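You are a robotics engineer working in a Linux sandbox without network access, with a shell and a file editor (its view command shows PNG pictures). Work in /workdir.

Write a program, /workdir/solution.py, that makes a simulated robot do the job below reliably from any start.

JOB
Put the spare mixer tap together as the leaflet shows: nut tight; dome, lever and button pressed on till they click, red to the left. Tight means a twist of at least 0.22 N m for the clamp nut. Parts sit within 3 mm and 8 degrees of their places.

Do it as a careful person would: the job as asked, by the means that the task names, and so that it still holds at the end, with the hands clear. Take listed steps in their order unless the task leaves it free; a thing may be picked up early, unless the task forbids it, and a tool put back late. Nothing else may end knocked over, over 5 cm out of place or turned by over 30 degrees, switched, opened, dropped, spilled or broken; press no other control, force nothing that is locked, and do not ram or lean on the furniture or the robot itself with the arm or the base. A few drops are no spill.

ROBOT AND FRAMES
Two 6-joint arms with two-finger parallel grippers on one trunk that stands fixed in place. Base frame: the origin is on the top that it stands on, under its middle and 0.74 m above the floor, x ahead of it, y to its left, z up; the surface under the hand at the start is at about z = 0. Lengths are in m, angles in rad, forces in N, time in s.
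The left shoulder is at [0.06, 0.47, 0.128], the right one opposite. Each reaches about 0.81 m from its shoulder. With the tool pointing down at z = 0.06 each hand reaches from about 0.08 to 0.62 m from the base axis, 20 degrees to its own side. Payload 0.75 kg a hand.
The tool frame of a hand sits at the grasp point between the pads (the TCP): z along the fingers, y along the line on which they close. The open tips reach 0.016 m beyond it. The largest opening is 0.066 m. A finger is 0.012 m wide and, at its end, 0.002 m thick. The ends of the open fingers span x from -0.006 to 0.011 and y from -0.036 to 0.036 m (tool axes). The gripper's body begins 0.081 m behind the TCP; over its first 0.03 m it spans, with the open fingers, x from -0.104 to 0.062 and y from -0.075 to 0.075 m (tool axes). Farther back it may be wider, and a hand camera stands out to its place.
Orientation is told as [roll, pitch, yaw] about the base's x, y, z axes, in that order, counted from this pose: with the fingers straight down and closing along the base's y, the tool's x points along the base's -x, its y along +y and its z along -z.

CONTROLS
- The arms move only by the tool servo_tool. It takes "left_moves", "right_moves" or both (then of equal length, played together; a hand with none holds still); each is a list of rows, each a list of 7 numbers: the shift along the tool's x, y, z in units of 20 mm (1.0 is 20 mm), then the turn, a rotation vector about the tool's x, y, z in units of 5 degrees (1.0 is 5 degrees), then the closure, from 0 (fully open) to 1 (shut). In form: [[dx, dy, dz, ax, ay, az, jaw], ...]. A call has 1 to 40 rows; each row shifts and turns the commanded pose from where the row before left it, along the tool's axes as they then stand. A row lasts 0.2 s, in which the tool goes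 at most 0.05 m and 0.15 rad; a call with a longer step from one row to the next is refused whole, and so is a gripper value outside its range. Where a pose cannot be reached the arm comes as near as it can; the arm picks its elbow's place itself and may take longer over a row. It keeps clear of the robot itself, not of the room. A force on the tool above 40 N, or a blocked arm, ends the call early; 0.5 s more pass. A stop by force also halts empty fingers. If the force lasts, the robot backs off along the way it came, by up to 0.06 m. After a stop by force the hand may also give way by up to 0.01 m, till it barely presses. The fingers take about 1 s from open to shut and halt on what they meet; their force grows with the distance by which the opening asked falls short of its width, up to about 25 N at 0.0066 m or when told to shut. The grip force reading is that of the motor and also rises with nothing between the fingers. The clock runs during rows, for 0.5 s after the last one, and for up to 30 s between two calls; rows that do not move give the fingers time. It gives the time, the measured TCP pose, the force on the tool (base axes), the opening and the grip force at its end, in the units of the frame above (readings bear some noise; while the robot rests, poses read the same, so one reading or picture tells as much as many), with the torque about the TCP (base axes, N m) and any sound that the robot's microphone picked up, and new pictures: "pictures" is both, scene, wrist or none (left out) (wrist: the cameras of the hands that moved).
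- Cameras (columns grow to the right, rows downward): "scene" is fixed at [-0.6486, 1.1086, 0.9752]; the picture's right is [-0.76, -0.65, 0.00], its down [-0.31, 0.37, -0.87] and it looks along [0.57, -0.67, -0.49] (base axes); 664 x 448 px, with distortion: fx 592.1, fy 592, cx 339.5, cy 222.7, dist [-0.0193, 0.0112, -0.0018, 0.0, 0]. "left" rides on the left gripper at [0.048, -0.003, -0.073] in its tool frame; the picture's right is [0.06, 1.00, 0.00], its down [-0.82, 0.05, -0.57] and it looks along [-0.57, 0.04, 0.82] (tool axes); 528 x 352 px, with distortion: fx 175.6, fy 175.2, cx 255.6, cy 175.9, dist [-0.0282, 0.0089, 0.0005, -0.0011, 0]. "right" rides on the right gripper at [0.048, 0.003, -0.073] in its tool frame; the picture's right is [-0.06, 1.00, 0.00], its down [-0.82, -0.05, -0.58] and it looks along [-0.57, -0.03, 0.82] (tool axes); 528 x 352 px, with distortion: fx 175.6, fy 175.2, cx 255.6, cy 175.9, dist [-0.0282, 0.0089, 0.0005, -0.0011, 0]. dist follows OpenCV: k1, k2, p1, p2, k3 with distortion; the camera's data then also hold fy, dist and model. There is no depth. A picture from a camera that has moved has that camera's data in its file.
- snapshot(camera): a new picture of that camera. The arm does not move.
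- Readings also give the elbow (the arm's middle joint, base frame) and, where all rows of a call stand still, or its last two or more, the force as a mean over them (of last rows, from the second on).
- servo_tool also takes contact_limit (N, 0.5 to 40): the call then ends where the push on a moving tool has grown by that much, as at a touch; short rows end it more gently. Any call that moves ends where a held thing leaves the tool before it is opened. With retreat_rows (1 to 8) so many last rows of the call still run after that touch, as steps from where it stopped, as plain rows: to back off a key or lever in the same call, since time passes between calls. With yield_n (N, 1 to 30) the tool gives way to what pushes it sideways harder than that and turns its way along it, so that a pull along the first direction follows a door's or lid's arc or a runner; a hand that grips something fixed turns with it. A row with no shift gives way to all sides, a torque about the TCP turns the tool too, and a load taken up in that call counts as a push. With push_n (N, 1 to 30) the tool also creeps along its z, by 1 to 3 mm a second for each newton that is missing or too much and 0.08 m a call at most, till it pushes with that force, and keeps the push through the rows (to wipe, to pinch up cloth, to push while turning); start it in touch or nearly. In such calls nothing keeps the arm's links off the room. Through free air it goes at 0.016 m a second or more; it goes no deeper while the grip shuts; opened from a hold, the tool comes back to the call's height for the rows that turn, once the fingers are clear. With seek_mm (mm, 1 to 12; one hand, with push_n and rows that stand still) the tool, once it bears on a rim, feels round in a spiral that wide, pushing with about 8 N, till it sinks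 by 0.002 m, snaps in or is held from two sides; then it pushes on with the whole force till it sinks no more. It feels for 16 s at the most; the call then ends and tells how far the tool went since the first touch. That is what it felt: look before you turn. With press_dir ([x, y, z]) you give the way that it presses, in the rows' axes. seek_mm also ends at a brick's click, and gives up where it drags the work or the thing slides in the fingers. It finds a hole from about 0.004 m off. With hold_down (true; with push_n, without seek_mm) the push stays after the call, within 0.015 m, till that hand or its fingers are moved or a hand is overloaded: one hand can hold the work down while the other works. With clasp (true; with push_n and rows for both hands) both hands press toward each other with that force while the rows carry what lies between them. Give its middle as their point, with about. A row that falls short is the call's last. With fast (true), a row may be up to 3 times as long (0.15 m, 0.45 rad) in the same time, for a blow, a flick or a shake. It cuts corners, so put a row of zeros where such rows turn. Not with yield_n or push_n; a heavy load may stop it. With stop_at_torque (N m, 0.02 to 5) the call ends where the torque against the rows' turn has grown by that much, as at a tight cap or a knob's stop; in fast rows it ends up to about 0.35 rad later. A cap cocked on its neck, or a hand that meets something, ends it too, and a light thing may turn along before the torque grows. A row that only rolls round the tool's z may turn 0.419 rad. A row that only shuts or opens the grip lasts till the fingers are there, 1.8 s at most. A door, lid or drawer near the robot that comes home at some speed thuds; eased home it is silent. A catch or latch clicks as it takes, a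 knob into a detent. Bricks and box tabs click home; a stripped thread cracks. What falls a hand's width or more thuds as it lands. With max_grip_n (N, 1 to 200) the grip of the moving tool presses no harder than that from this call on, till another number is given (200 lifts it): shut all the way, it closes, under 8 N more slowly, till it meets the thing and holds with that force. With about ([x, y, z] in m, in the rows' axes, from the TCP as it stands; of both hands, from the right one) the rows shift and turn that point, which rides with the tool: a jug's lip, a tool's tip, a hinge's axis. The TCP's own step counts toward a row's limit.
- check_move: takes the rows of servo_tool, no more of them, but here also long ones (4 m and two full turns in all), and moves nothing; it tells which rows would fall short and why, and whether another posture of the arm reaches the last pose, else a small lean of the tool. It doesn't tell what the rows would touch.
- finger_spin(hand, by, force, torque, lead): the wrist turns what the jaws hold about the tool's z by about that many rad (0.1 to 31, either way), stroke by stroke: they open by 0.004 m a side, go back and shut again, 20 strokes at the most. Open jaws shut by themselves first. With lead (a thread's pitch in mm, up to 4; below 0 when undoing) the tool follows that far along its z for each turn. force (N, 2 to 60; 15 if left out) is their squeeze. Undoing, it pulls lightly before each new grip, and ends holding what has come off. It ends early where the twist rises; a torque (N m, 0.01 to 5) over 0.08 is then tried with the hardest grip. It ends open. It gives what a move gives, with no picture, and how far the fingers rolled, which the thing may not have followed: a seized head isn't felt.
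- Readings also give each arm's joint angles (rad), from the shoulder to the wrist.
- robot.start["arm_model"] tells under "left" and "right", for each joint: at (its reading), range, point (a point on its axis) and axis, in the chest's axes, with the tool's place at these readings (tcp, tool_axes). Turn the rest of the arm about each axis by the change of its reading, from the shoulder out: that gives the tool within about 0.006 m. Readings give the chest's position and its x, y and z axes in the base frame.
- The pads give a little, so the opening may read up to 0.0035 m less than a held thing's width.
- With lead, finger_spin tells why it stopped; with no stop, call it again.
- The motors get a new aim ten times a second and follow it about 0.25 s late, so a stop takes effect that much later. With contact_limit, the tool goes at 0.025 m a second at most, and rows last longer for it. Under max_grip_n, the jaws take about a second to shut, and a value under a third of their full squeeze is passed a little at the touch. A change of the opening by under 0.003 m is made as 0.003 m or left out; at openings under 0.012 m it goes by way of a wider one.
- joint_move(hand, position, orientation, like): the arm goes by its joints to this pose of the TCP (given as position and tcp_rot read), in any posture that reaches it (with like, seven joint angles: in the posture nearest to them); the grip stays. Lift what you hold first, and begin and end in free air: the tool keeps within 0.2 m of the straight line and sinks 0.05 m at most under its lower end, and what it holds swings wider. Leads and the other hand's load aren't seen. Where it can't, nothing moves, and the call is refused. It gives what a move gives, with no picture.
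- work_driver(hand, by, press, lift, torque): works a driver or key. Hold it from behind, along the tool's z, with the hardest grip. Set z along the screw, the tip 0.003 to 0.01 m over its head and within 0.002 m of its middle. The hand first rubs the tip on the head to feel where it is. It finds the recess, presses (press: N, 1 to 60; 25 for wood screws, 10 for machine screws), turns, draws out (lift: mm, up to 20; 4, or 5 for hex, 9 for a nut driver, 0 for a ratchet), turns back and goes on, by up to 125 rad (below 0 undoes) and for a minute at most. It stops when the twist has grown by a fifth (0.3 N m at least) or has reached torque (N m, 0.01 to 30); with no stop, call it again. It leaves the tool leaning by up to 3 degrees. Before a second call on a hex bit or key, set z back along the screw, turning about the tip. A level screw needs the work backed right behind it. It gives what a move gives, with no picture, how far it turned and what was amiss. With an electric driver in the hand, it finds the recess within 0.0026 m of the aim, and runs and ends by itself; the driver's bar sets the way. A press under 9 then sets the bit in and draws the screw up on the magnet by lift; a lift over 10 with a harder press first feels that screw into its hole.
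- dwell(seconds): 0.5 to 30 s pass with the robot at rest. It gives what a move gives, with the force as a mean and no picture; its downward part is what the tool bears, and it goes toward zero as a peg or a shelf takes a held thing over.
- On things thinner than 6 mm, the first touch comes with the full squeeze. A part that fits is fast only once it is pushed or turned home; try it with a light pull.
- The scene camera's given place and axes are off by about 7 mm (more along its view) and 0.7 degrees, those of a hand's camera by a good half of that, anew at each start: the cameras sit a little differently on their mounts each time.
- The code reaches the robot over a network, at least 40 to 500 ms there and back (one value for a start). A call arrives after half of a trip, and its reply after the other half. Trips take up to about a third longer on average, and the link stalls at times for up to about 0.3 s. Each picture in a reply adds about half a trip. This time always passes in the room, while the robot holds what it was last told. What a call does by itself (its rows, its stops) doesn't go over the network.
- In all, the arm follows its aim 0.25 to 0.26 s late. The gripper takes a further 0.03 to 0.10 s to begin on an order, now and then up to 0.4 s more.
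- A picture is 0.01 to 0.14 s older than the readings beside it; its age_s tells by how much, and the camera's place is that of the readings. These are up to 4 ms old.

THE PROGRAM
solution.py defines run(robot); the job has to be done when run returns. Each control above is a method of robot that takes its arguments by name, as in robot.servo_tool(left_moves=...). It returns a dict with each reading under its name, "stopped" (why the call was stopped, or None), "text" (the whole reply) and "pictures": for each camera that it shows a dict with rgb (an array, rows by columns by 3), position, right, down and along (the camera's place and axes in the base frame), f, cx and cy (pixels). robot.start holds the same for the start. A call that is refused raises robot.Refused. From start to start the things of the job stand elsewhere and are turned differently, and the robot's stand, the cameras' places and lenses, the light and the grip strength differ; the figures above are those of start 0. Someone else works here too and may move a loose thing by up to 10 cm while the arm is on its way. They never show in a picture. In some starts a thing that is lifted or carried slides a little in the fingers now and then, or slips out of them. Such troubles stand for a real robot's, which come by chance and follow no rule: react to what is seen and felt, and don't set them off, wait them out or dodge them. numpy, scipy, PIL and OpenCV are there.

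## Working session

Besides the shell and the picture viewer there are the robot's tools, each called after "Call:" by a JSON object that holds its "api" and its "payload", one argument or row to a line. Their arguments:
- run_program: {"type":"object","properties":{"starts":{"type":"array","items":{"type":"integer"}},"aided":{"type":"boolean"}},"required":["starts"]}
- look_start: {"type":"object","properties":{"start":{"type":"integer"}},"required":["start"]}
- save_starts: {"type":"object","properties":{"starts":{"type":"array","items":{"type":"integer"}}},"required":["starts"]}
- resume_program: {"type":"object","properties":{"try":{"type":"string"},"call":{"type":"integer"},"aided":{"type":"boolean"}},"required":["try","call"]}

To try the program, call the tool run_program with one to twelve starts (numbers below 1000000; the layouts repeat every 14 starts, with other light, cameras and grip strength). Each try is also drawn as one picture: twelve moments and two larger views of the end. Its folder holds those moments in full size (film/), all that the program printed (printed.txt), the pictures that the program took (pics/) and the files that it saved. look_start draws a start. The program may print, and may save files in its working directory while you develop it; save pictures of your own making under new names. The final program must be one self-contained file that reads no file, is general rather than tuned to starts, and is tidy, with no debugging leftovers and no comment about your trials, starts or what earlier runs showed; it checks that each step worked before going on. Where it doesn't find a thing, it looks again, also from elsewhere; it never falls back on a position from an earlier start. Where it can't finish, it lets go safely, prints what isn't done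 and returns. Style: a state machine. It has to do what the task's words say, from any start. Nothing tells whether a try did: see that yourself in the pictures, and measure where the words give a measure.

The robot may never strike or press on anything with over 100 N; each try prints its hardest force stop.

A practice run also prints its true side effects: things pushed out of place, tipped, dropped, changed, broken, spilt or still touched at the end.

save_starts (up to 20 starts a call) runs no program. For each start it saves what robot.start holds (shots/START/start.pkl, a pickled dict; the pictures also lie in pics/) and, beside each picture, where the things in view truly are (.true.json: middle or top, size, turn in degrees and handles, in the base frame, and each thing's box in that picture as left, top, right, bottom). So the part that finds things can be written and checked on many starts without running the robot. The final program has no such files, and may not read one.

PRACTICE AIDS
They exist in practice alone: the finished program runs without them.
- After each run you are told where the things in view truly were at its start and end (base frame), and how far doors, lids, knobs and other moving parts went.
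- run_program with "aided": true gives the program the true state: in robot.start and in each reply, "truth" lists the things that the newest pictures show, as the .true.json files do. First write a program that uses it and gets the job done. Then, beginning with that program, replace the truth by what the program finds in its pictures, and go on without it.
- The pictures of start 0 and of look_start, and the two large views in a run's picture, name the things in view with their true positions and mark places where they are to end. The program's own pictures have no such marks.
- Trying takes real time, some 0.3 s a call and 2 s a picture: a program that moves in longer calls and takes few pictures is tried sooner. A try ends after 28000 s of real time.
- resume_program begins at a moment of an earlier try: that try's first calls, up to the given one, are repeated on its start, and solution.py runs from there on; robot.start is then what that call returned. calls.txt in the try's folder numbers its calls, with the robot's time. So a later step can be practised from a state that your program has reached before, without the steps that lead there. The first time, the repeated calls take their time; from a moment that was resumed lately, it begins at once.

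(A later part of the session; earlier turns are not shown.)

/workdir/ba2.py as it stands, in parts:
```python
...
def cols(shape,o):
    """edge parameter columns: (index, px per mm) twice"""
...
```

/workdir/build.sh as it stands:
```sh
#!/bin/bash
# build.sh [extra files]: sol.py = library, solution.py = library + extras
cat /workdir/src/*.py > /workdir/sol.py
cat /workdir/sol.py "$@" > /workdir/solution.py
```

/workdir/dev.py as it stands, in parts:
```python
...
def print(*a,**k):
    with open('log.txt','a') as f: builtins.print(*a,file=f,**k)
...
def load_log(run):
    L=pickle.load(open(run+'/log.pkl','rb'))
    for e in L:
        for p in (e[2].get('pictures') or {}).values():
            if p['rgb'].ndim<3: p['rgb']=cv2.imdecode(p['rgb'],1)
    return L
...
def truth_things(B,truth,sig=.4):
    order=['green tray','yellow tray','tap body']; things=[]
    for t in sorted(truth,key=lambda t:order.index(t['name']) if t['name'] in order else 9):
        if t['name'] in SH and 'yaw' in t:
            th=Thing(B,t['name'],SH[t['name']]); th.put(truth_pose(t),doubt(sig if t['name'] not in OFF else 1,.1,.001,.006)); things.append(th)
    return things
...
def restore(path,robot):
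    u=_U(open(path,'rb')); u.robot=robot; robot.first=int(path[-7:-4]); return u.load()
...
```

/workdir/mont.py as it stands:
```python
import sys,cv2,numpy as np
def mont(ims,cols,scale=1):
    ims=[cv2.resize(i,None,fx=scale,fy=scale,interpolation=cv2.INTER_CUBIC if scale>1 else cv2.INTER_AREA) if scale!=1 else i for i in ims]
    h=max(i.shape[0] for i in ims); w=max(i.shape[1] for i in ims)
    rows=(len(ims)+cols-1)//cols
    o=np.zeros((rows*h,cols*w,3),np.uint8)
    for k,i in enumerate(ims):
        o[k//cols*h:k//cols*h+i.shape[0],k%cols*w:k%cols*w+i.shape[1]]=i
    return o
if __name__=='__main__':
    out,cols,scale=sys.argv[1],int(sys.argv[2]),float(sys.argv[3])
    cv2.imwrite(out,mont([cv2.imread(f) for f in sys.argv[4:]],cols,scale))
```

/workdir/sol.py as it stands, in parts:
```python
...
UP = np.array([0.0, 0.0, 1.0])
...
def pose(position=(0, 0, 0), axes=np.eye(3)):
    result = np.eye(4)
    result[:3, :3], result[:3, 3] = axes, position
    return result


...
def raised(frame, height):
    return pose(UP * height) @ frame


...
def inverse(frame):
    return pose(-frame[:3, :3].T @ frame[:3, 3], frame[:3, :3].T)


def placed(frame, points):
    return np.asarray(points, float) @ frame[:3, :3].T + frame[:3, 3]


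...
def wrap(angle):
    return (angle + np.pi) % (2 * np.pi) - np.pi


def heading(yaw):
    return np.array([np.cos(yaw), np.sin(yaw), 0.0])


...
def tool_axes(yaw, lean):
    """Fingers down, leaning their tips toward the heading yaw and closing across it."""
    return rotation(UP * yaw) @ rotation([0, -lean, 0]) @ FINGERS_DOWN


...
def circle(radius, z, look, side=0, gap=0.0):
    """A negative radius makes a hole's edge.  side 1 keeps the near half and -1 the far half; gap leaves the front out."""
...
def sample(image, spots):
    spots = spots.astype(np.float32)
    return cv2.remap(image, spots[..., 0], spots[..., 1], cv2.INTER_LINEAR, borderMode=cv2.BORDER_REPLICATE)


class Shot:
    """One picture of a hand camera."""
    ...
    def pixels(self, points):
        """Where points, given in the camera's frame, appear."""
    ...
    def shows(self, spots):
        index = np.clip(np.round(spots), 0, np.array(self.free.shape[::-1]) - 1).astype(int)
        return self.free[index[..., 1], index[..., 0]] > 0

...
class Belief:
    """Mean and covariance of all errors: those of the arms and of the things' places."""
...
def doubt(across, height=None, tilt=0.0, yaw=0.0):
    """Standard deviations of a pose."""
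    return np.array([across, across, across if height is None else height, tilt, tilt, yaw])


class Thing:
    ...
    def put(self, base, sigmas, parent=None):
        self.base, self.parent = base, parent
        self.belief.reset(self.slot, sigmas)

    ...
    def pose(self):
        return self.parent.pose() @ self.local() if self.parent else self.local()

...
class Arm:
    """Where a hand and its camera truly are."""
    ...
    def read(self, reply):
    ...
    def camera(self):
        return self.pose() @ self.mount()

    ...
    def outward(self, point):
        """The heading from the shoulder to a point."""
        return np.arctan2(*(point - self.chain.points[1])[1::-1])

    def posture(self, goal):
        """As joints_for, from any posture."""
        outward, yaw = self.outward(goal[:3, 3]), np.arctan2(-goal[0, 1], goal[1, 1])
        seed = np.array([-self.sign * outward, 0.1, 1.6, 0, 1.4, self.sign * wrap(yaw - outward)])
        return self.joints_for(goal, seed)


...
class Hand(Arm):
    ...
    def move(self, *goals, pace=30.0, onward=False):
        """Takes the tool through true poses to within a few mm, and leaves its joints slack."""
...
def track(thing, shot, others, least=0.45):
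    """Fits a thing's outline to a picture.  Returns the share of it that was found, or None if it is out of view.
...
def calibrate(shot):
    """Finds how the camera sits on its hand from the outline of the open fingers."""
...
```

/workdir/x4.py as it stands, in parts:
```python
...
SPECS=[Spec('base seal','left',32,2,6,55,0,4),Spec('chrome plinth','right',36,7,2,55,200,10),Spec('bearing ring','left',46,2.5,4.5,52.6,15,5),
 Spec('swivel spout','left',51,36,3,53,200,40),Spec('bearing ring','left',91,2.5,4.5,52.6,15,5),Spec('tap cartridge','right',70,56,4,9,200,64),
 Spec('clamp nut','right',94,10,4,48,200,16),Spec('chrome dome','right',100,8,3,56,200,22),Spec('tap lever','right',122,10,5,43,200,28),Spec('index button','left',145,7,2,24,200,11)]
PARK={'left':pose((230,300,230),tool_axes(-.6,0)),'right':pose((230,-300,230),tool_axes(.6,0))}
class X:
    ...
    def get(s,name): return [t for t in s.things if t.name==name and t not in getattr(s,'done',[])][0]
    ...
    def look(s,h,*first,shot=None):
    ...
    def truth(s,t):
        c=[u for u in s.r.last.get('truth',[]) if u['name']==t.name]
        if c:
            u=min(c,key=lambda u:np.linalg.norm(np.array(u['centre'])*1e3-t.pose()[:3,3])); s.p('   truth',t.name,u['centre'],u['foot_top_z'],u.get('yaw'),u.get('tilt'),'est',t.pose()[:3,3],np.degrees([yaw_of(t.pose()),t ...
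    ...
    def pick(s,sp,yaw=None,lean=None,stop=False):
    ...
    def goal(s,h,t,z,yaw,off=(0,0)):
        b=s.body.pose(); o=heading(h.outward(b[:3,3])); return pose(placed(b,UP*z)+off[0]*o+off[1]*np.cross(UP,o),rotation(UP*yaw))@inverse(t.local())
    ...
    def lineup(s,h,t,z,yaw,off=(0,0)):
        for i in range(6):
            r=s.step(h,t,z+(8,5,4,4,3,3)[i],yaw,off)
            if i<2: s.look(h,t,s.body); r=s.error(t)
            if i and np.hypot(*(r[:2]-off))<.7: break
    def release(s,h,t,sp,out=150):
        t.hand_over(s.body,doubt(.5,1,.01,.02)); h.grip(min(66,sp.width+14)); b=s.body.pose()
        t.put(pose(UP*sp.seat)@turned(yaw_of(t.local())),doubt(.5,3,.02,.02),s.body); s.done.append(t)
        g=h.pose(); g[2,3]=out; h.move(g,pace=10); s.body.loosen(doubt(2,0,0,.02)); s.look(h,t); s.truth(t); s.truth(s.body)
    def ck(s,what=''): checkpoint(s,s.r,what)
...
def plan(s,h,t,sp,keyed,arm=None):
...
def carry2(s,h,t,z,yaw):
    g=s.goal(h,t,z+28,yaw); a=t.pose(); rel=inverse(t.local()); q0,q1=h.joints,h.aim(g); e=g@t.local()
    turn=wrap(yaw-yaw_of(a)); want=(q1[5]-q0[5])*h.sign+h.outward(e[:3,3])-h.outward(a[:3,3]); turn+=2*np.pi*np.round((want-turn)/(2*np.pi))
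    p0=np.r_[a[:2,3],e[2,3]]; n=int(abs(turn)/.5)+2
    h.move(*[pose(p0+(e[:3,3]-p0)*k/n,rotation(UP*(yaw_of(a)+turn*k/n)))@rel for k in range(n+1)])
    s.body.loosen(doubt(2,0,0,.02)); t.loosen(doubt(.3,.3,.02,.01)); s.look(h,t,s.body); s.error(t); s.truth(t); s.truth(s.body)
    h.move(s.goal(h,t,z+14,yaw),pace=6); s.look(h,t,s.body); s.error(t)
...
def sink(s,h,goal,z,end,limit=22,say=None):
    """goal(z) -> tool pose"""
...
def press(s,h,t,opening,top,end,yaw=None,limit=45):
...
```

Call:
{"api": "resume_program", "payload": {
  "try": "055_start1",
  "call": 453,
  "aided": true
}}

```text
start 1: the program ran to its end; ended at 925 s after 54 calls; force stops 1, the hardest at 40 N; side effects: none; picture: runs/056_start1/film.png
truly, at the start (base frame, m): tap body middle [0.29, -0.002, 0.054], turned 135.0 degrees; base seal middle [0.249, 0.197, 0.014], turned -91.0 degrees; chrome plinth middle [0.252, -0.218, 0.009], turned -89.0 degrees; bearing ring middle [0.337, 0.196, 0.015], turned -91.0 degrees; swivel spout middle [0.371, 0.283, 0.033], turned -91.0 degrees; bearing ring middle [0.425, 0.194, 0.015], turned -91.0 degrees; tap cartridge middle [0.428, -0.303, 0.036], turned -89.0 degrees; clamp nut middle [0.34, -0.216, 0.012], turned -89.0 degrees; chrome dome middle [0.428, -0.214, 0.015], turned -89.0 degrees; tap lever middle [0.294, -0.305, 0.018], turned -89.0 degrees; index button middle [0.26, 0.381, 0.006], turned 152.0 degrees; yellow tray middle [0.341, -0.26, 0.006], turned -89.0 degrees; green tray middle [0.337, 0.24, 0.013], turned -91.0 degrees; tap leaflet middle [0.604, -0.001, 0.133], turned -90.0 degrees; yellow tea towel middle [0.288, -0.587, 0.028], its own corners [[0.285, -0.63, 0.001], [0.256, -0.708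, 0.001], [0.338, -0.592, 0.001], [0.334, -0.452, 0.001]], 19% lying open
truly, at the end (base frame, m): tap body middle [0.289, -0.005, 0.054], turned 136.0 degrees; base seal middle [0.289, -0.005, 0.034], turned -94.0 degrees; chrome plinth middle [0.29, -0.006, 0.041], turned -77.0 degrees; bearing ring middle [0.289, -0.006, 0.049], turned -111.0 degrees; swivel spout middle [0.334, 0.039, 0.079], turned 135.0 degrees; bearing ring middle [0.289, -0.005, 0.095], turned -122.0 degrees; clamp nut middle [0.289, -0.005, 0.105], turned -97.0 degrees; chrome dome middle [0.289, -0.005, 0.111], turned -59.0 degrees; tap lever middle [0.312, 0.018, 0.137], turned 137.0 degrees; index button middle [0.26, 0.381, 0.006], turned 152.0 degrees; green tray middle [0.337, 0.24, 0.013], turned -91.0 degrees; yellow tray middle [0.341, -0.26, 0.006], turned -89.0 degrees; tap leaflet middle [0.604, -0.001, 0.133], turned -90.0 degrees
```

```bash
cd /workdir && cut -c1-170 runs/056_start1/log.txt | grep -v "err \[\|on body" | sed 's/cam moved.*//'
```

```text
454 t=832 [  1.6  162.18]
454 t=832 pick tap lever [-178.4    0. ]
456 t=840 look r {'tray': 1.0, 'body': 0.97, 'lever': 0.81} 
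458 t=842 look r {'tray': 1.0, 'lever': 0.61} 
460 t=845 look r {'tray': 1.0, 'lever': 0.62} 
464 t=852 look r {'tray': 0.86, 'lever': 0.69} 
465 t=854 grip 42.8 32.5
466 t=855 look r {'tray': 0.87, 'lever': 0.71} 
466 t=855 in hand [ 2.86 -0.13 20.79]
469 t=860 look r {'tray': 0.73, 'lever': 0.63} 
469 t=860 in hand [ 2.54 -0.25 20.81] tilt 0.5235321320575737 42.8
469 t=860    truth tap lever [0.294, -0.307, 0.063] [0.049, 0.078] -87.0 0 est [ 326.24 -305.56   49.98] [-86.37   0.52]
471 t=870 look r {'tray': 0.96, 'body': 0.92, 'lever': 0.76} 
471 t=870    truth tap lever [0.31, 0.016, 0.186] [0.172, 0.2] 135.0 1 est [287.7   -6.09 171.26] [134.8    0.41]
471 t=870    truth tap body [0.289, -0.005, 0.054] [0.0, 0.108] 136.0 0 est [289.36  -5.69   0.2 ] [135.69   0.17]
473 t=874 look r {'tray': 0.96, 'body': 0.95, 'lever': 0.76} 
475 t=876 look r {'tray': 0.87, 'body': 0.92, 'lever': 0.72} 
477 t=879 look r {'tray': 0.86, 'body': 0.92, 'lever': 0.75} 
CHECKPOINT 481 lever lined up
482 t=887 sink 138.0 z 138.2 [0.27 0.66] lead 0.7 op 42.8 [ 6.62  0.37 -0.4 ]
483 t=888 look r {'tray': 0.9, 'body': 0.9, 'lever': 0.76} 
483 t=888    truth tap lever [0.311, 0.018, 0.153] [0.139, 0.167] 137.0 1 est [289.15  -4.73 138.44] [136.03   0.18]
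484 t=890 sink 126.2 z 126.6 [ 0.49 -0.62] lead 1.2 op 42.8 [13.68 -0.12  3.7 ]
485 t=891 look r {'tray': 1.0, 'body': 0.93, 'lever': 0.77} 
485 t=891    truth tap lever [0.312, 0.018, 0.141] [0.127, 0.156] 137.0 1 est [290.33  -5.26 126.7 ] [135.97   0.11]
486 t=894 sink 114.6 z 123.9 [ 0.44 -0.47] lead 10.3 op 42.8 [17.71 -1.03 12.5 ]
487 t=895 look r {'tray': 0.79, 'body': 0.88, 'lever': 0.77} 
487 t=895    truth tap lever [0.312, 0.018, 0.139] [0.124, 0.154] 137.0 1 est [290.52  -5.05 123.83] [135.99   1.02]
488 t=896 sink 119.9 z 123.6 [ 0.39 -0.56] lead 14.0 op 42.8 [ 9.66  0.56 10.4 ]
489 t=897 look r {'tray': 0.95, 'body': 0.9, 'lever': 0.77} 
489 t=897    truth tap lever [0.312, 0.018, 0.138] [0.124, 0.153] 137.0 1 est [290.33  -5.24 123.67] [135.95   0.4 ]
492 t=902 look r {'tray': 1.0, 'body': 0.9, 'lever': 0.82} 
492 t=902    truth tap lever [0.312, 0.018, 0.139] [0.125, 0.152] 137.0 0 est [290.03  -5.69 123.52] [135.66   0.57]
492 t=902    truth tap body [0.289, -0.005, 0.054] [0.0, 0.108] 136.0 0 est [289.72  -6.1    0.18] [135.59   0.18]
CHECKPOINT 492 lever on
494 t=905 look r {'tray': 0.87, 'body': 0.92, 'lever': 0.86} 
498 t=911 sink 147.6 z 147.9 [-0.12 -0.11] lead -0.1 op 23.8 [19.14 -1.65  6.2 ]
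499 t=913 sink 135.9 z 146.6 [-0.17 -0.01] lead 10.6 op 24.1 [ 3.04 -0.5   5.7 ]
500 t=915 sink 142.6 z 146.4 [0.1  0.05] lead 14.3 op 24.1 [ 6.3  -0.77 10.3 ]
501 t=916 sink 142.4 z 146.4 [0.06 0.15] lead 18.3 op 24.1 [-16.59  -0.76   1.8 ]
502 t=918 sink 142.4 z 146.2 [-0.18  0.03] lead 22.1 op 24.1 [14.53 -0.26 20.  ]
503 t=919 sink 142.2 z 146.3 [0.06 0.2 ] lead 26.1 op 24.1 [-16.55   0.04   6.8 ]
504 t=921 sink 142.3 z 146.1 [-0.1   0.12] lead 29.9 op 24.1 [ 5.63 -1.   20.7 ]
   >> 52 servo_tool ['heard: snap']
505 t=922 sink 142.1 z 145.5 [-0.14  0.21] lead 33.3 op 24.1 [-3.71  0.73 18.8 ]
507 t=925 look r {'tray': 0.91, 'body': 0.91, 'lever': 0.8} 
507 t=925    truth tap lever [0.312, 0.018, 0.137] [0.124, 0.151] 137.0 0 est [290.17  -5.49 122.24] [135.69   0.47]
507 t=925    truth tap body [0.289, -0.005, 0.054] [0.0, 0.108] 136.0 0 est [289.71  -5.97   0.18] [135.65   0.18]
CHECKPOINT 507 lever pressed
```

```bash
cd /workdir && cat > y.py <<'E'
def run2(robot):
    s=restore('/workdir/runs/056_start1/ck_507.pkl',robot); h=s.H['right']; s.done[-1].put(pose(UP*123.5),doubt(.3,.3,.005,.02),s.body)
    h.jaw=0.; h.move(raised(h.pose(),30)); h.move(PARK['right'])
    h=s.H['left']; sp=SPECS[9]; t=s.get(sp.name)
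    yaw,lean,a=plan(s,h,t,sp,True,None)
    s.pick(sp,yaw,lean); lev=s.done[-1]; carry2(s,h,t,152,a); s.look(h,lev,t); s.lineup(h,t,152,a); s.look(h,lev,t); s.ck('button lined up')
    def say(): s.look(h,t,s.body,lev); s.truth(t)
    z=sink(s,h,lambda z:s.goal(h,t,z,a),156,135,12,say)
    sp.seat=z; s.release(h,t,sp,out=195); s.ck('button on')
    press(s,h,t,6,z+11,z-5); s.ck('button pressed')
    h.jaw=0.; h.move(raised(h.pose(),30)); s.look(h,t);  h.move(PARK['left'])
E
./build.sh dev.py x4.py y.py
```

```text
(no output)
```

Call:
{"api": "resume_program", "payload": {
  "try": "056_start1",
  "call": 507,
  "aided": true
}}

```text
start 1: the program ran to its end; ended at 1003 s after 48 calls; force stops 0; side effects: none; picture: runs/057_start1/film.png
truly, at the start (base frame, m): tap body middle [0.29, -0.002, 0.054], turned 135.0 degrees; base seal middle [0.249, 0.197, 0.014], turned -91.0 degrees; chrome plinth middle [0.252, -0.218, 0.009], turned -89.0 degrees; bearing ring middle [0.337, 0.196, 0.015], turned -91.0 degrees; swivel spout middle [0.371, 0.283, 0.033], turned -91.0 degrees; bearing ring middle [0.425, 0.194, 0.015], turned -91.0 degrees; tap cartridge middle [0.428, -0.303, 0.036], turned -89.0 degrees; clamp nut middle [0.34, -0.216, 0.012], turned -89.0 degrees; chrome dome middle [0.428, -0.214, 0.015], turned -89.0 degrees; tap lever middle [0.294, -0.305, 0.018], turned -89.0 degrees; index button middle [0.26, 0.381, 0.006], turned 152.0 degrees; yellow tray middle [0.341, -0.26, 0.006], turned -89.0 degrees; green tray middle [0.337, 0.24, 0.013], turned -91.0 degrees; tap leaflet middle [0.604, -0.001, 0.133], turned -90.0 degrees; yellow tea towel middle [0.288, -0.587, 0.028], its own corners [[0.285, -0.63,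 0.001], [0.256, -0.708, 0.001], [0.338, -0.592, 0.001], [0.334, -0.452, 0.001]], 19% lying open
truly, at the end (base frame, m): tap body middle [0.289, -0.005, 0.054], turned 136.0 degrees; base seal middle [0.289, -0.005, 0.034], turned -94.0 degrees; chrome plinth middle [0.29, -0.006, 0.041], turned -77.0 degrees; bearing ring middle [0.289, -0.006, 0.049], turned -111.0 degrees; swivel spout middle [0.334, 0.039, 0.079], turned 135.0 degrees; bearing ring middle [0.289, -0.005, 0.095], turned -122.0 degrees; clamp nut middle [0.289, -0.005, 0.105], turned -97.0 degrees; chrome dome middle [0.289, -0.005, 0.111], turned -59.0 degrees; tap lever middle [0.312, 0.018, 0.137], turned 137.0 degrees; index button middle [0.289, -0.006, 0.151], turned 134.0 degrees; yellow tray middle [0.341, -0.26, 0.006], turned -89.0 degrees; green tray middle [0.337, 0.24, 0.013], turned -91.0 degrees; tap leaflet middle [0.604, -0.001, 0.133], turned -90.0 degrees; yellow tea towel middle [0.288, -0.587, 0.028], its own corners [[0.285, -0.63, 0.001], [0.256, -0.708, 0.001], [0.338, -0.592, 0.001], [0.334, -0.452, 0.001]], 19% lying open
```

```bash
cd /workdir && cut -c1-170 runs/057_start1/log.txt | grep -v "err \[" | sed 's/cam moved.*//'
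```

```text
509 t=931 plan [-47.89   5.   135.65   0.  ]
509 t=931 pick index button [-47.89   5.  ]
511 t=934 look l {'tray': 0.99, 'button': 1.0} 
513 t=937 look l {'tray': 0.97, 'body': 0.7, 'button': 1.0} 
515 t=940 look l {'tray': 0.98, 'body': 0.9, 'button': 0.97} 
518 t=944 look l {'tray': 0.96, 'body': 0.75, 'button': 0.89} 
519 t=946 grip 23.0 32.5
520 t=947 look l {'tray': 0.81, 'button': 1.0} 
520 t=947 in hand [ 3.63  0.03 20.65]
523 t=952 look l {'tray': 0.95, 'button': 1.0} 
523 t=952 in hand [ 3.8   0.23 20.44] tilt 1.7909804375747764 23.0
523 t=952    truth index button [0.26, 0.382, 0.05] [0.045, 0.056] 152.0 0 est [260.45 381.    44.96] [151.94   1.79]
525 t=959 look l {'tray': 0.97, 'body': 0.88, 'button': 0.84} 
525 t=959   on body [  0.59   3.65 181.27] tilt [-0.87  0.11] yaw -0.6 sd [0.68 0.6  0.77] lead 1.2 [18.38 -0.19  8.2 ] op 23.0
525 t=959    truth index button [0.292, -0.005, 0.184] [0.178, 0.19] 136.0 1 est [292.05  -4.78 181.46] [135.26   0.88]
525 t=959    truth tap body [0.289, -0.005, 0.054] [0.0, 0.108] 136.0 0 est [288.51  -5.85   0.18] [135.86   0.18]
527 t=962 look l {'tray': 1.0, 'body': 0.93, 'button': 0.72} 
527 t=962   on body [  0.37   2.37 164.35] tilt [-0.09 -0.46] yaw -0.3 sd [0.61 0.52 0.71] lead -1.9 [20.94 -0.37  7.4 ] op 23.0
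528 t=964 look l {'tray': 1.0, 'body': 0.93, 'lever': 0.71, 'button': 0.76} 
529 t=966   on body [ -0.68  -0.22 159.94] tilt [0.16 0.28] yaw -0.4 sd [0.55 0.39 0.66] lead -2.0 [-14.07  -1.13  -7.9 ] op 23.0
530 t=966 look l {'tray': 1.0, 'body': 0.89, 'button': 0.72} 
530 t=966   on body [ -0.44  -0.11 160.62] tilt [0.1  0.36] yaw -0.5 sd [0.53 0.37 0.63] lead -1.6 [-13.45  -0.98  -8.6 ] op 23.0
531 t=968   on body [ -0.28   0.62 154.51] tilt [ 0.15 -0.15] yaw 0.1 sd [0.56 0.4  0.66] lead -4.1 [24.16 -0.31  6.9 ] op 23.0
532 t=969 look l {'tray': 1.0, 'body': 0.89, 'button': 0.76} 
532 t=969   on body [ -0.27   0.44 154.75] tilt [ 0.12 -0.12] yaw 0.0 sd [0.52 0.37 0.63] lead -4.1 [21.28  0.64  5.9 ] op 23.0
533 t=970 look l {'tray': 1.0, 'body': 0.89, 'lever': 0.74, 'button': 0.76} 
CHECKPOINT 533 button lined up
534 t=972 sink 152.0 z 153.1 [ 0.5  -0.81] lead -3.0 op 23.0 [21.83 -0.02  6.7 ]
535 t=973 look l {'tray': 1.0, 'body': 0.93, 'lever': 0.67, 'button': 0.72} 
535 t=973    truth index button [0.288, -0.007, 0.156] [0.15, 0.162] 137.0 2 est [287.98  -6.77 153.42] [135.57   0.35]
536 t=975 sink 141.1 z 151.8 [-0.7   0.43] lead 7.7 op 23.0 [-22.47   1.05  -9.4 ]
537 t=976 look l {'tray': 1.0, 'body': 0.86, 'lever': 0.73, 'button': 0.8} 
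537 t=976    truth index button [0.289, -0.006, 0.154] [0.148, 0.16] 137.0 1 est [288.83  -5.36 152.19] [135.6   0.9]
538 t=978 sink 147.8 z 150.2 [-0.06  0.04] lead 10.2 op 23.0 [-16.19  -0.21  -4.  ]
539 t=979 look l {'tray': 1.0, 'body': 0.88, 'lever': 0.75, 'button': 0.8} 
539 t=979    truth index button [0.289, -0.006, 0.153] [0.147, 0.159] 137.0 2 est [288.52  -5.63 150.64] [135.69   0.13]
540 t=980 sink 146.2 z 150.0 [0.28 0.22] lead 14.1 op 23.0 [10.68  0.3  14.3 ]
541 t=981 look l {'tray': 1.0, 'body': 0.79, 'lever': 0.72, 'button': 0.8} 
541 t=981    truth index button [0.289, -0.006, 0.152] [0.146, 0.158] 137.0 2 est [288.81  -6.04 150.27] [135.69   0.34]
544 t=985 look l {'tray': 1.0, 'body': 0.85, 'button': 0.95} 
544 t=985    truth index button [0.289, -0.006, 0.152] [0.147, 0.158] 134.0 0 est [288.78  -5.7  150.88] [135.24   0.5 ]
544 t=985    truth tap body [0.289, -0.005, 0.054] [0.0, 0.108] 136.0 0 est [288.76  -6.17   0.18] [135.82   0.18]
CHECKPOINT 544 button on
546 t=988 look l {'tray': 1.0, 'body': 0.93, 'button': 0.92} 
548 t=992 sink 162.0 z 160.6 [-0.66 -0.68] lead -4.3 op 5.8 [9.74 0.66 1.2 ]
549 t=994 sink 148.6 z 158.4 [-0.32 -0.41] lead 5.6 op 5.8 [11.04  0.36  7.4 ]
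550 t=996 sink 154.4 z 158.2 [ 0.06 -0.34] lead 9.3 op 5.8 [20.32 -0.87 16.2 ]
551 t=997 sink 154.2 z 158.3 [-0.27 -0.29] lead 13.4 op 5.8 [-2.48 -1.25  6.8 ]
552 t=998 sink 154.3 z 158.2 [-0.01 -0.18] lead 17.3 op 5.8 [-9.51 -1.09  4.5 ]
   >> 46 servo_tool ['heard: snap']
553 t=1000 sink 154.2 z 157.2 [-0.24 -0.18] lead 20.2 op 5.8 [12.59 -1.27 18.9 ]
555 t=1003 look l {'tray': 0.95, 'body': 0.95, 'button': 0.89} 
555 t=1003    truth index button [0.289, -0.006, 0.151] [0.146, 0.157] 134.0 0 est [288.24  -5.24 149.96] [135.03   0.42]
555 t=1003    truth tap body [0.289, -0.005, 0.054] [0.0, 0.108] 136.0 0 est [287.92  -5.77   0.18] [136.04   0.18]
CHECKPOINT 555 button pressed
Traceback (most recent call last):
  File "solution.py", line 923, in run
    try: run2(robot)
         ~~~~^^^^^^^
  File "solution.py", line 1031, in run2
    h.jaw=0.; h.move(raised(h.pose(),30)); s.look(h,t);  h.move(PARK['left'])
              ~~~~~~^^^^^^^^^^^^^^^^^^^^^
  File "solution.py", line 633, in move
    path += self.path(path[-1], self.aim(goal), pace)
                                ~~~~~~~~^^^^^^
  File "solution.py", line 626, in aim
    raise Trouble(f"a pose is out of the {self.side} hand's reach")
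<run_path>.Trouble: a pose is out of the left hand's reach
```

```bash
cd /workdir && ls shots/3 shots/3/pics && python - <<'E'
import cv2,numpy as np,glob
ims=[]
for n in (2,5,11,17,22,27):
    for c in ('left','right'):
        f=glob.glob(f'shots/{n}/pics/*{c}.png')[0]; im=cv2.imread(f)[:260]; cv2.putText(im,f'{n}{c[0]}',(5,20),0,.6,(255,0,255),2); ims.append(im)
cv2.imwrite('v/a.png',np.vstack([np.hstack(ims[i:i+3]) for i in range(0,12,3)]))
E
cat t3.py | head -40
```

```text
shots/3:
pics
start.pkl

shots/3/pics:
000_left.json
000_left.png
000_left.true.json
000_right.json
000_right.png
000_right.true.json
000_scene.json
000_scene.png
000_scene.true.json
# r-z evidence maps for the round parts
import sys
from sol import *
exec(open('dev.py').read())
from mont import mont
L=load_log(sys.argv[1]); st=L[0][2]; B=Belief(); arms={s:Arm(st,s,B) for s in ('left','right')}; things=truth_things(B,st['truth'])
for s in arms: calibrate(Shot(arms[s],st['pictures'][s]))
views=[]
for rep in range(2):
  views=[]
  for i,(n,k,r,note) in enumerate(L):
    for s in arms: arms[s].read(r)
    for s,p in (r.get('pictures') or {}).items():
        shot=Shot(arms[s],p); c0=arms[s].camera()
        for t in things:
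            d=np.linalg.norm(t.pose()[:3,3]-c0[:3,3]); big=t.name.split()[-1] in('tray','body')
            if big or (d<260 and t.name.split()[-1] in sys.argv[2:]): track(t,shot,things)
        shot.free; views.append((i,shot,arms[s].camera()))
        if rep: cv2.imwrite(f'v/t_{i}.png',draw(shot,things,3))
pickle.dump(([(i,s.rgb,s.focal,s.middle,s.distortion,s.free,c) for i,s,c in views],{t.name:t.pose() for t in things}),open('v/views.pkl','wb'))
for t in things: print(t.name,t.pose()[:3,3],np.degrees(yaw_of(t.pose())).round(1))
```

View /workdir/v/a.png

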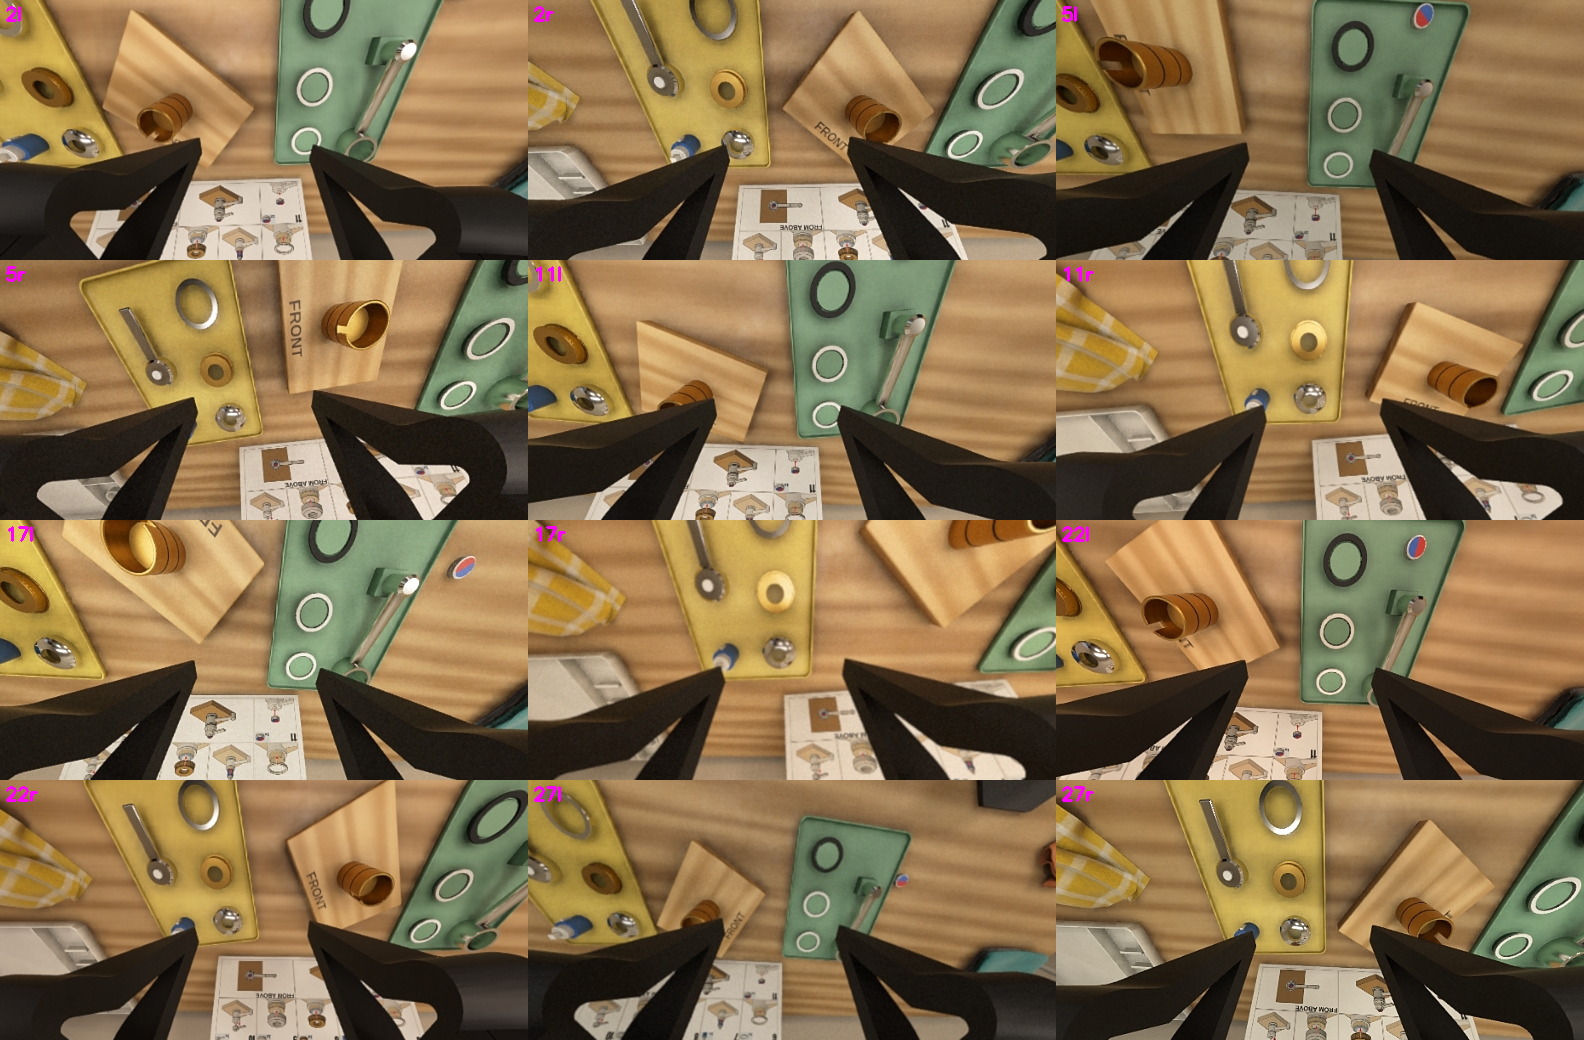

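```bash
cd /workdir && cat > d1.py <<'E'
from sol import *
exec(open('dev.py').read())
def ring(r,z,n=16): return circle(r,z,'any').points
P={'base seal':[ring(24.4,4)],'bearing ring':[ring(23.8,4.8)],'chrome plinth':[ring(24.5,10)],'swivel spout':[ring(23.8,40)],'clamp nut':[ring(18,16)],'chrome dome':[ring(19,19)],
 'tap lever':[ring(13,23),ring(3,27.5)],'tap cartridge':[ring(14.7,37),ring(8,50)],'index button':[np.array([[-5,y,11] for y in(-3,0,3)]),np.array([[5,y,11] for y in(-3,0,3)])],
 'green tray':[np.array([[x,y,4] for x in (-85,85) for y in range(-120,121,20)])],'yellow tray':[np.array([[x,y,4] for x in (-85,85) for y in range(-120,121,20)])],
 'tap body':[np.array([[0,0,z] for z in range(50,95,5)]),np.array([[x,y,30] for x in(-70,70) for y in range(-50,51,10)]),np.array([[x,y,0] for x in(-110,110) for y in range(-50,51,10)])]}
out={}
for n in range(34):
    st=pickle.load(open(f'shots/{n}/start.pkl','rb'))
    import json
    truth={}
    for c in ('scene','left','right'):
        j=json.load(open(f'shots/{n}/pics/000_{c}.true.json'))
        for t in (j if isinstance(j,list) else j['things']): truth[t['name'],tuple(t.get('centre',[]))]=t
    B=Belief(); arms={s:Arm(st,s,B) for s in ('left','right')}; things=truth_things(B,list(truth.values()))
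    for s in arms:
        shot=Shot(arms[s],st['pictures'][s]); q=calibrate(shot)
        for t in things: track(t,shot,things)
        for t in things:
            for k,p in enumerate(P[t.name]):
                u=shot.pixels(placed(inverse(arms[s].camera())@t.pose(),p)); ok=shot.shows(u)
                if ok.mean()>.5: out.setdefault((t.name,k),[]).append(np.median(sample(shot.rgb.astype(np.float32),u[None,ok])[0],0))
pickle.dump(out,open('v/cols.pkl','wb'))
for k,v in out.items():
    v=np.array(v); l=np.log(v+8); f=np.c_[v.max(1),100*(l[:,1]-l[:,0]),100*(l[:,2]-l[:,1])]
    print('%-22s'%str(k)[2:-1],len(v),*[np.percentile(f[:,i],[0,10,50,90,100]).round().astype(int) for i in range(3)])
E
time python d1.py
```

```text
green tray', 0         50 [113 126 140 160 164] [ 2 13 16 20 27] [-31 -28 -24 -19 -17]
tap body', 0           63 [104 114 135 199 241] [-70 -55 -50 -23 -11] [-145 -126 -107  -61  -37]
tap body', 1           59 [165 177 195 215 236] [-37 -26 -23 -18 -13] [-52 -45 -40 -35 -28]
tap body', 2           46 [130 139 155 179 203] [-41 -28 -24 -20 -15] [-50 -43 -38 -32 -28]
base seal', 0          36 [ 39  42  53 141 169] [-20  -9  -4  15  19] [-26 -20 -11  -7  -3]
bearing ring', 0       123 [135 176 211 236 254] [-16  -5  -2   3  18] [-28 -14  -9  -6  -2]
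chrome dome', 0        64 [100 116 134 151 192] [-28 -16 -12  -8  -5] [-62 -25 -20 -14 -10]
yellow tray', 0        43 [163 171 189 208 226] [-20 -19 -16 -11  -9] [-76 -71 -63 -55 -51]
chrome plinth', 0      30 [ 55  82 113 174 226] [-20 -18 -11  -3  -1] [-74 -37 -18 -11   1]
swivel spout', 0       24 [ 47 109 145 157 173] [-16 -14 -10  -4   9] [-30 -26 -22 -16 -13]
clamp nut', 0          57 [ 89  96 149 220 249] [-53 -39 -29 -13   2] [-96 -90 -80 -53 -14]
tap lever', 0          36 [ 71  78  99 114 175] [-20 -19 -15 -10  -4] [-75 -29 -26 -19  -9]
tap lever', 1          34 [181 193 215 233 249] [-8 -7 -4  0  1] [-11 -10  -8  -5  -2]
index button', 0       22 [120 163 194 222 241] [-108 -100  -65  -23   15] [-41 -21 -12  -9  -5]
index button', 1       22 [128 146 170 197 211] [-54 -23  11  24  26] [-39 -19  32  43  45]
tap cartridge', 0      26 [ 63  83 109 153 220] [-24 -16  19  28  31] [-59 -35  27  32  38]
tap cartridge', 1      18 [ 46 142 186 218 222] [-29 -15  -7  -3  -3] [-56 -24 -12  -7  -2]
real	0m13.583s
user	0m26.422s
sys	0m0.282s
```

```bash
cd /workdir && cat > r1.py <<'E'
from sol import *
import pickle
st=pickle.load(open('shots/11/start.pkl','rb')); B=Belief(); a=Arm(st,'right',B); sh=a.chain.points[1]; print(sh,a.chain.points[0])
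for lim in (.45,.65):
  print('elbow',lim)
  for z in (120,140,160,180,200,220):
    row=[]
    for lean in (0,5,10,15,20,30,40):
        for d in range(760,300,-4):
            q=a.posture(pose(np.r_[a.chain.points[0][:2],z]+d*heading(.9),tool_axes(.9,np.radians(lean))))
            if q is not None and q[2]>lim: break
        row.append(d)
    print(z,row)
import json
for n in range(14):
    st=pickle.load(open(f'shots/{n}/start.pkl','rb')); j=json.load(open(f'shots/{n}/pics/000_scene.true.json')); j=j if isinstance(j,list) else j['things']
    b=[t for t in j if t['name']=='tap body'][0]; c=np.array(b['centre'])*1e3; B=Belief(); o=[]
    for s in ('left','right'):
        a=Arm(st,s,B); o+= [np.linalg.norm((c-a.chain.points[0])[:2]), np.degrees(wrap(np.radians(b['yaw']-90)-a.outward(c)))]
    print(n,np.round(o))
E
python r1.py
```

```text
[  60.1 -470.   128.1] [  60.1 -470.    80.1]
elbow 0.45
120 [568, 584, 604, 620, 640, 676, 708]
140 [560, 580, 596, 616, 632, 668, 704]
160 [552, 572, 588, 608, 624, 664, 700]
180 [544, 560, 580, 600, 616, 656, 692]
200 [536, 552, 572, 588, 608, 648, 684]
220 [524, 540, 560, 580, 600, 636, 676]
elbow 0.65
120 [556, 572, 592, 612, 628, 664, 700]
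140 [548, 568, 584, 604, 620, 660, 692]
160 [540, 560, 576, 596, 616, 652, 688]
180 [532, 548, 568, 588, 604, 644, 680]
200 [524, 540, 560, 576, 596, 636, 672]
220 [512, 528, 548, 568, 588, 624, 664]
0 [557. 175. 550.  59.]
1 [525. 109. 522. -19.]
2 [569.  18. 546. -97.]
3 [ 520. -155.  520.   75.]
4 [ 572.  -50.  498. -173.]
5 [ 562.  -22.  489. -148.]
6 [540.  89. 502. -39.]
7 [548. -95. 525. 142.]
8 [ 553.   -1.  530. -122.]
9 [ 564.  -58.  535. -176.]
10 [549.  79. 537. -41.]
11 [593.  35. 564. -73.]
12 [538.  44. 547. -76.]
13 [581. 116. 543.   3.]
```

```bash
cd /workdir && python crop.py v/a.png 4 2 runs/057_start1/o_515.jpg:420,150,200,200 runs/057_start1/o_523.jpg:420,170,200,200 runs/057_start1/o_532.jpg:420,170,200,200 runs/057_start1/o_544.jpg:420,120,200,200 runs/056_start1/o_469.jpg:400,150,240,240 runs/056_start1/o_507.jpg:400,100,240,240 runs/055_start1/o_421.jpg:400,150,240,240 runs/055_start1/o_453.jpg:400,150,240,240 2>&1 | tail -1; cat crop.py
```

```text
import sys,cv2,numpy as np
from mont import mont
# usage: out cols scale file:x0,y0,w,h ...
out,cols,scale=sys.argv[1],int(sys.argv[2]),float(sys.argv[3]); ims=[]
for a in sys.argv[4:]:
    f,b=a.split(':'); x,y,w,h=map(int,b.split(',')); ims.append(cv2.imread(f)[y:y+h,x:x+w])
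cv2.imwrite(out,mont(ims,cols,scale))
```

View /workdir/v/a.png

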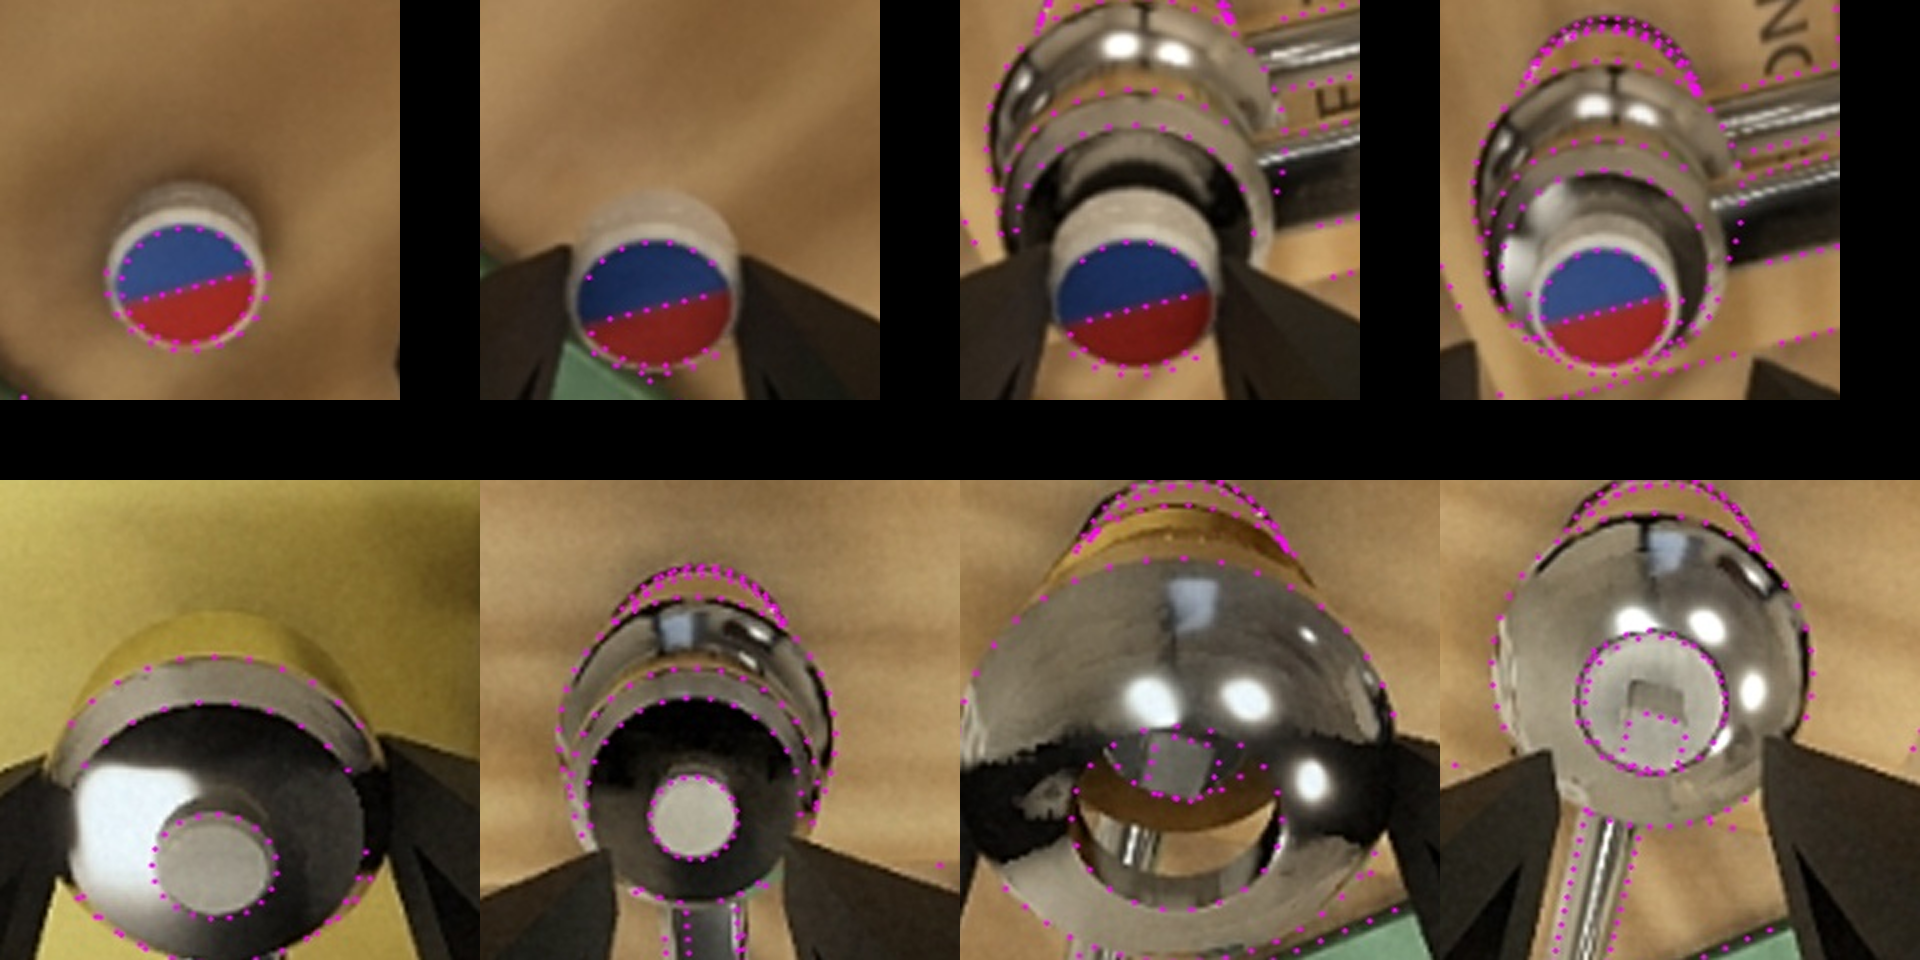

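```bash
cd /workdir && cat > a2.py <<'E'
from sol import *
exec(open('dev.py').read())
L=load_log('runs/057_start1')
for i in (519,523,525,527,532,535,537,541,544,546,549,550,553):
    r=L[i-507][2]; t=[u for u in r.get('truth',[]) if u['name']=='index button']
    print(i,r['left_position'],np.round(np.degrees(r['left_tcp_rot']),1),t[0]['foot_top_z'] if t else '',r['left_grip_width'])
print([k for k in L[553-507][2]]); print(L[553-507][2].get('heard'))
E
python a2.py
```

```text
519 [0.2606, 0.3797, 0.0213] [ -0.5  -5.1 -43.2] [0.0, 0.011] 0.023
523 [0.2612, 0.3808, 0.0657] [ -0.1  -5.1 -43. ] [0.045, 0.056] 0.023
525 [0.2931, -0.0065, 0.1996] [ -0.4  -3.6 -59.2] [0.178, 0.19] 0.023
527 [0.2919, -0.0072, 0.1823] [  0.2  -2.8 -58.7] [0.161, 0.173] 0.023
532 [0.2904, -0.0077, 0.1723] [  0.   -2.6 -58.2] [0.151, 0.164] 0.023
535 [0.2897, -0.0086, 0.1705] [ -0.4  -3.  -58.5] [0.15, 0.162] 0.023
537 [0.2904, -0.007, 0.1693] [  0.   -3.7 -58.5] [0.148, 0.16] 0.023
541 [0.2906, -0.0078, 0.167] [ -0.2  -3.3 -58.4] [0.146, 0.158] 0.023
544 [0.2931, -0.0084, 0.1921] [  0.   -3.2 -58.3] [0.147, 0.158] 0.0378
546 [0.2931, -0.0075, 0.192] [  0.3  -0.4 -59.1] [0.147, 0.158] 0.0058
549 [0.2902, -0.0083, 0.1733] [  0.1  -1.2 -59.1] [0.147, 0.158] 0.0058
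550 [0.2904, -0.0086, 0.1731] [  0.1  -0.2 -58.9] [0.147, 0.158] 0.0058
553 [0.2904, -0.0083, 0.1721] [  0.2  -0.4 -59. ] [0.146, 0.157] 0.0058
['stopped', 'text', 'time_s', 'left_position', 'left_tcp_rot', 'left_force', 'left_ft_torque', 'left_grip_width', 'left_gripper_force', 'left_joint angles', 'left_elbow', 'right_position', 'right_tcp_rot', 'right_force', 'right_ft_torque', 'right_grip_width', 'right_gripper_force', 'right_joint angles', 'right_elbow', "left joints allow a turn about the tool's z of", 'chest position', 'chest axes', 'heard', 'stops so far', 'truth', 'pictures']
snap
```

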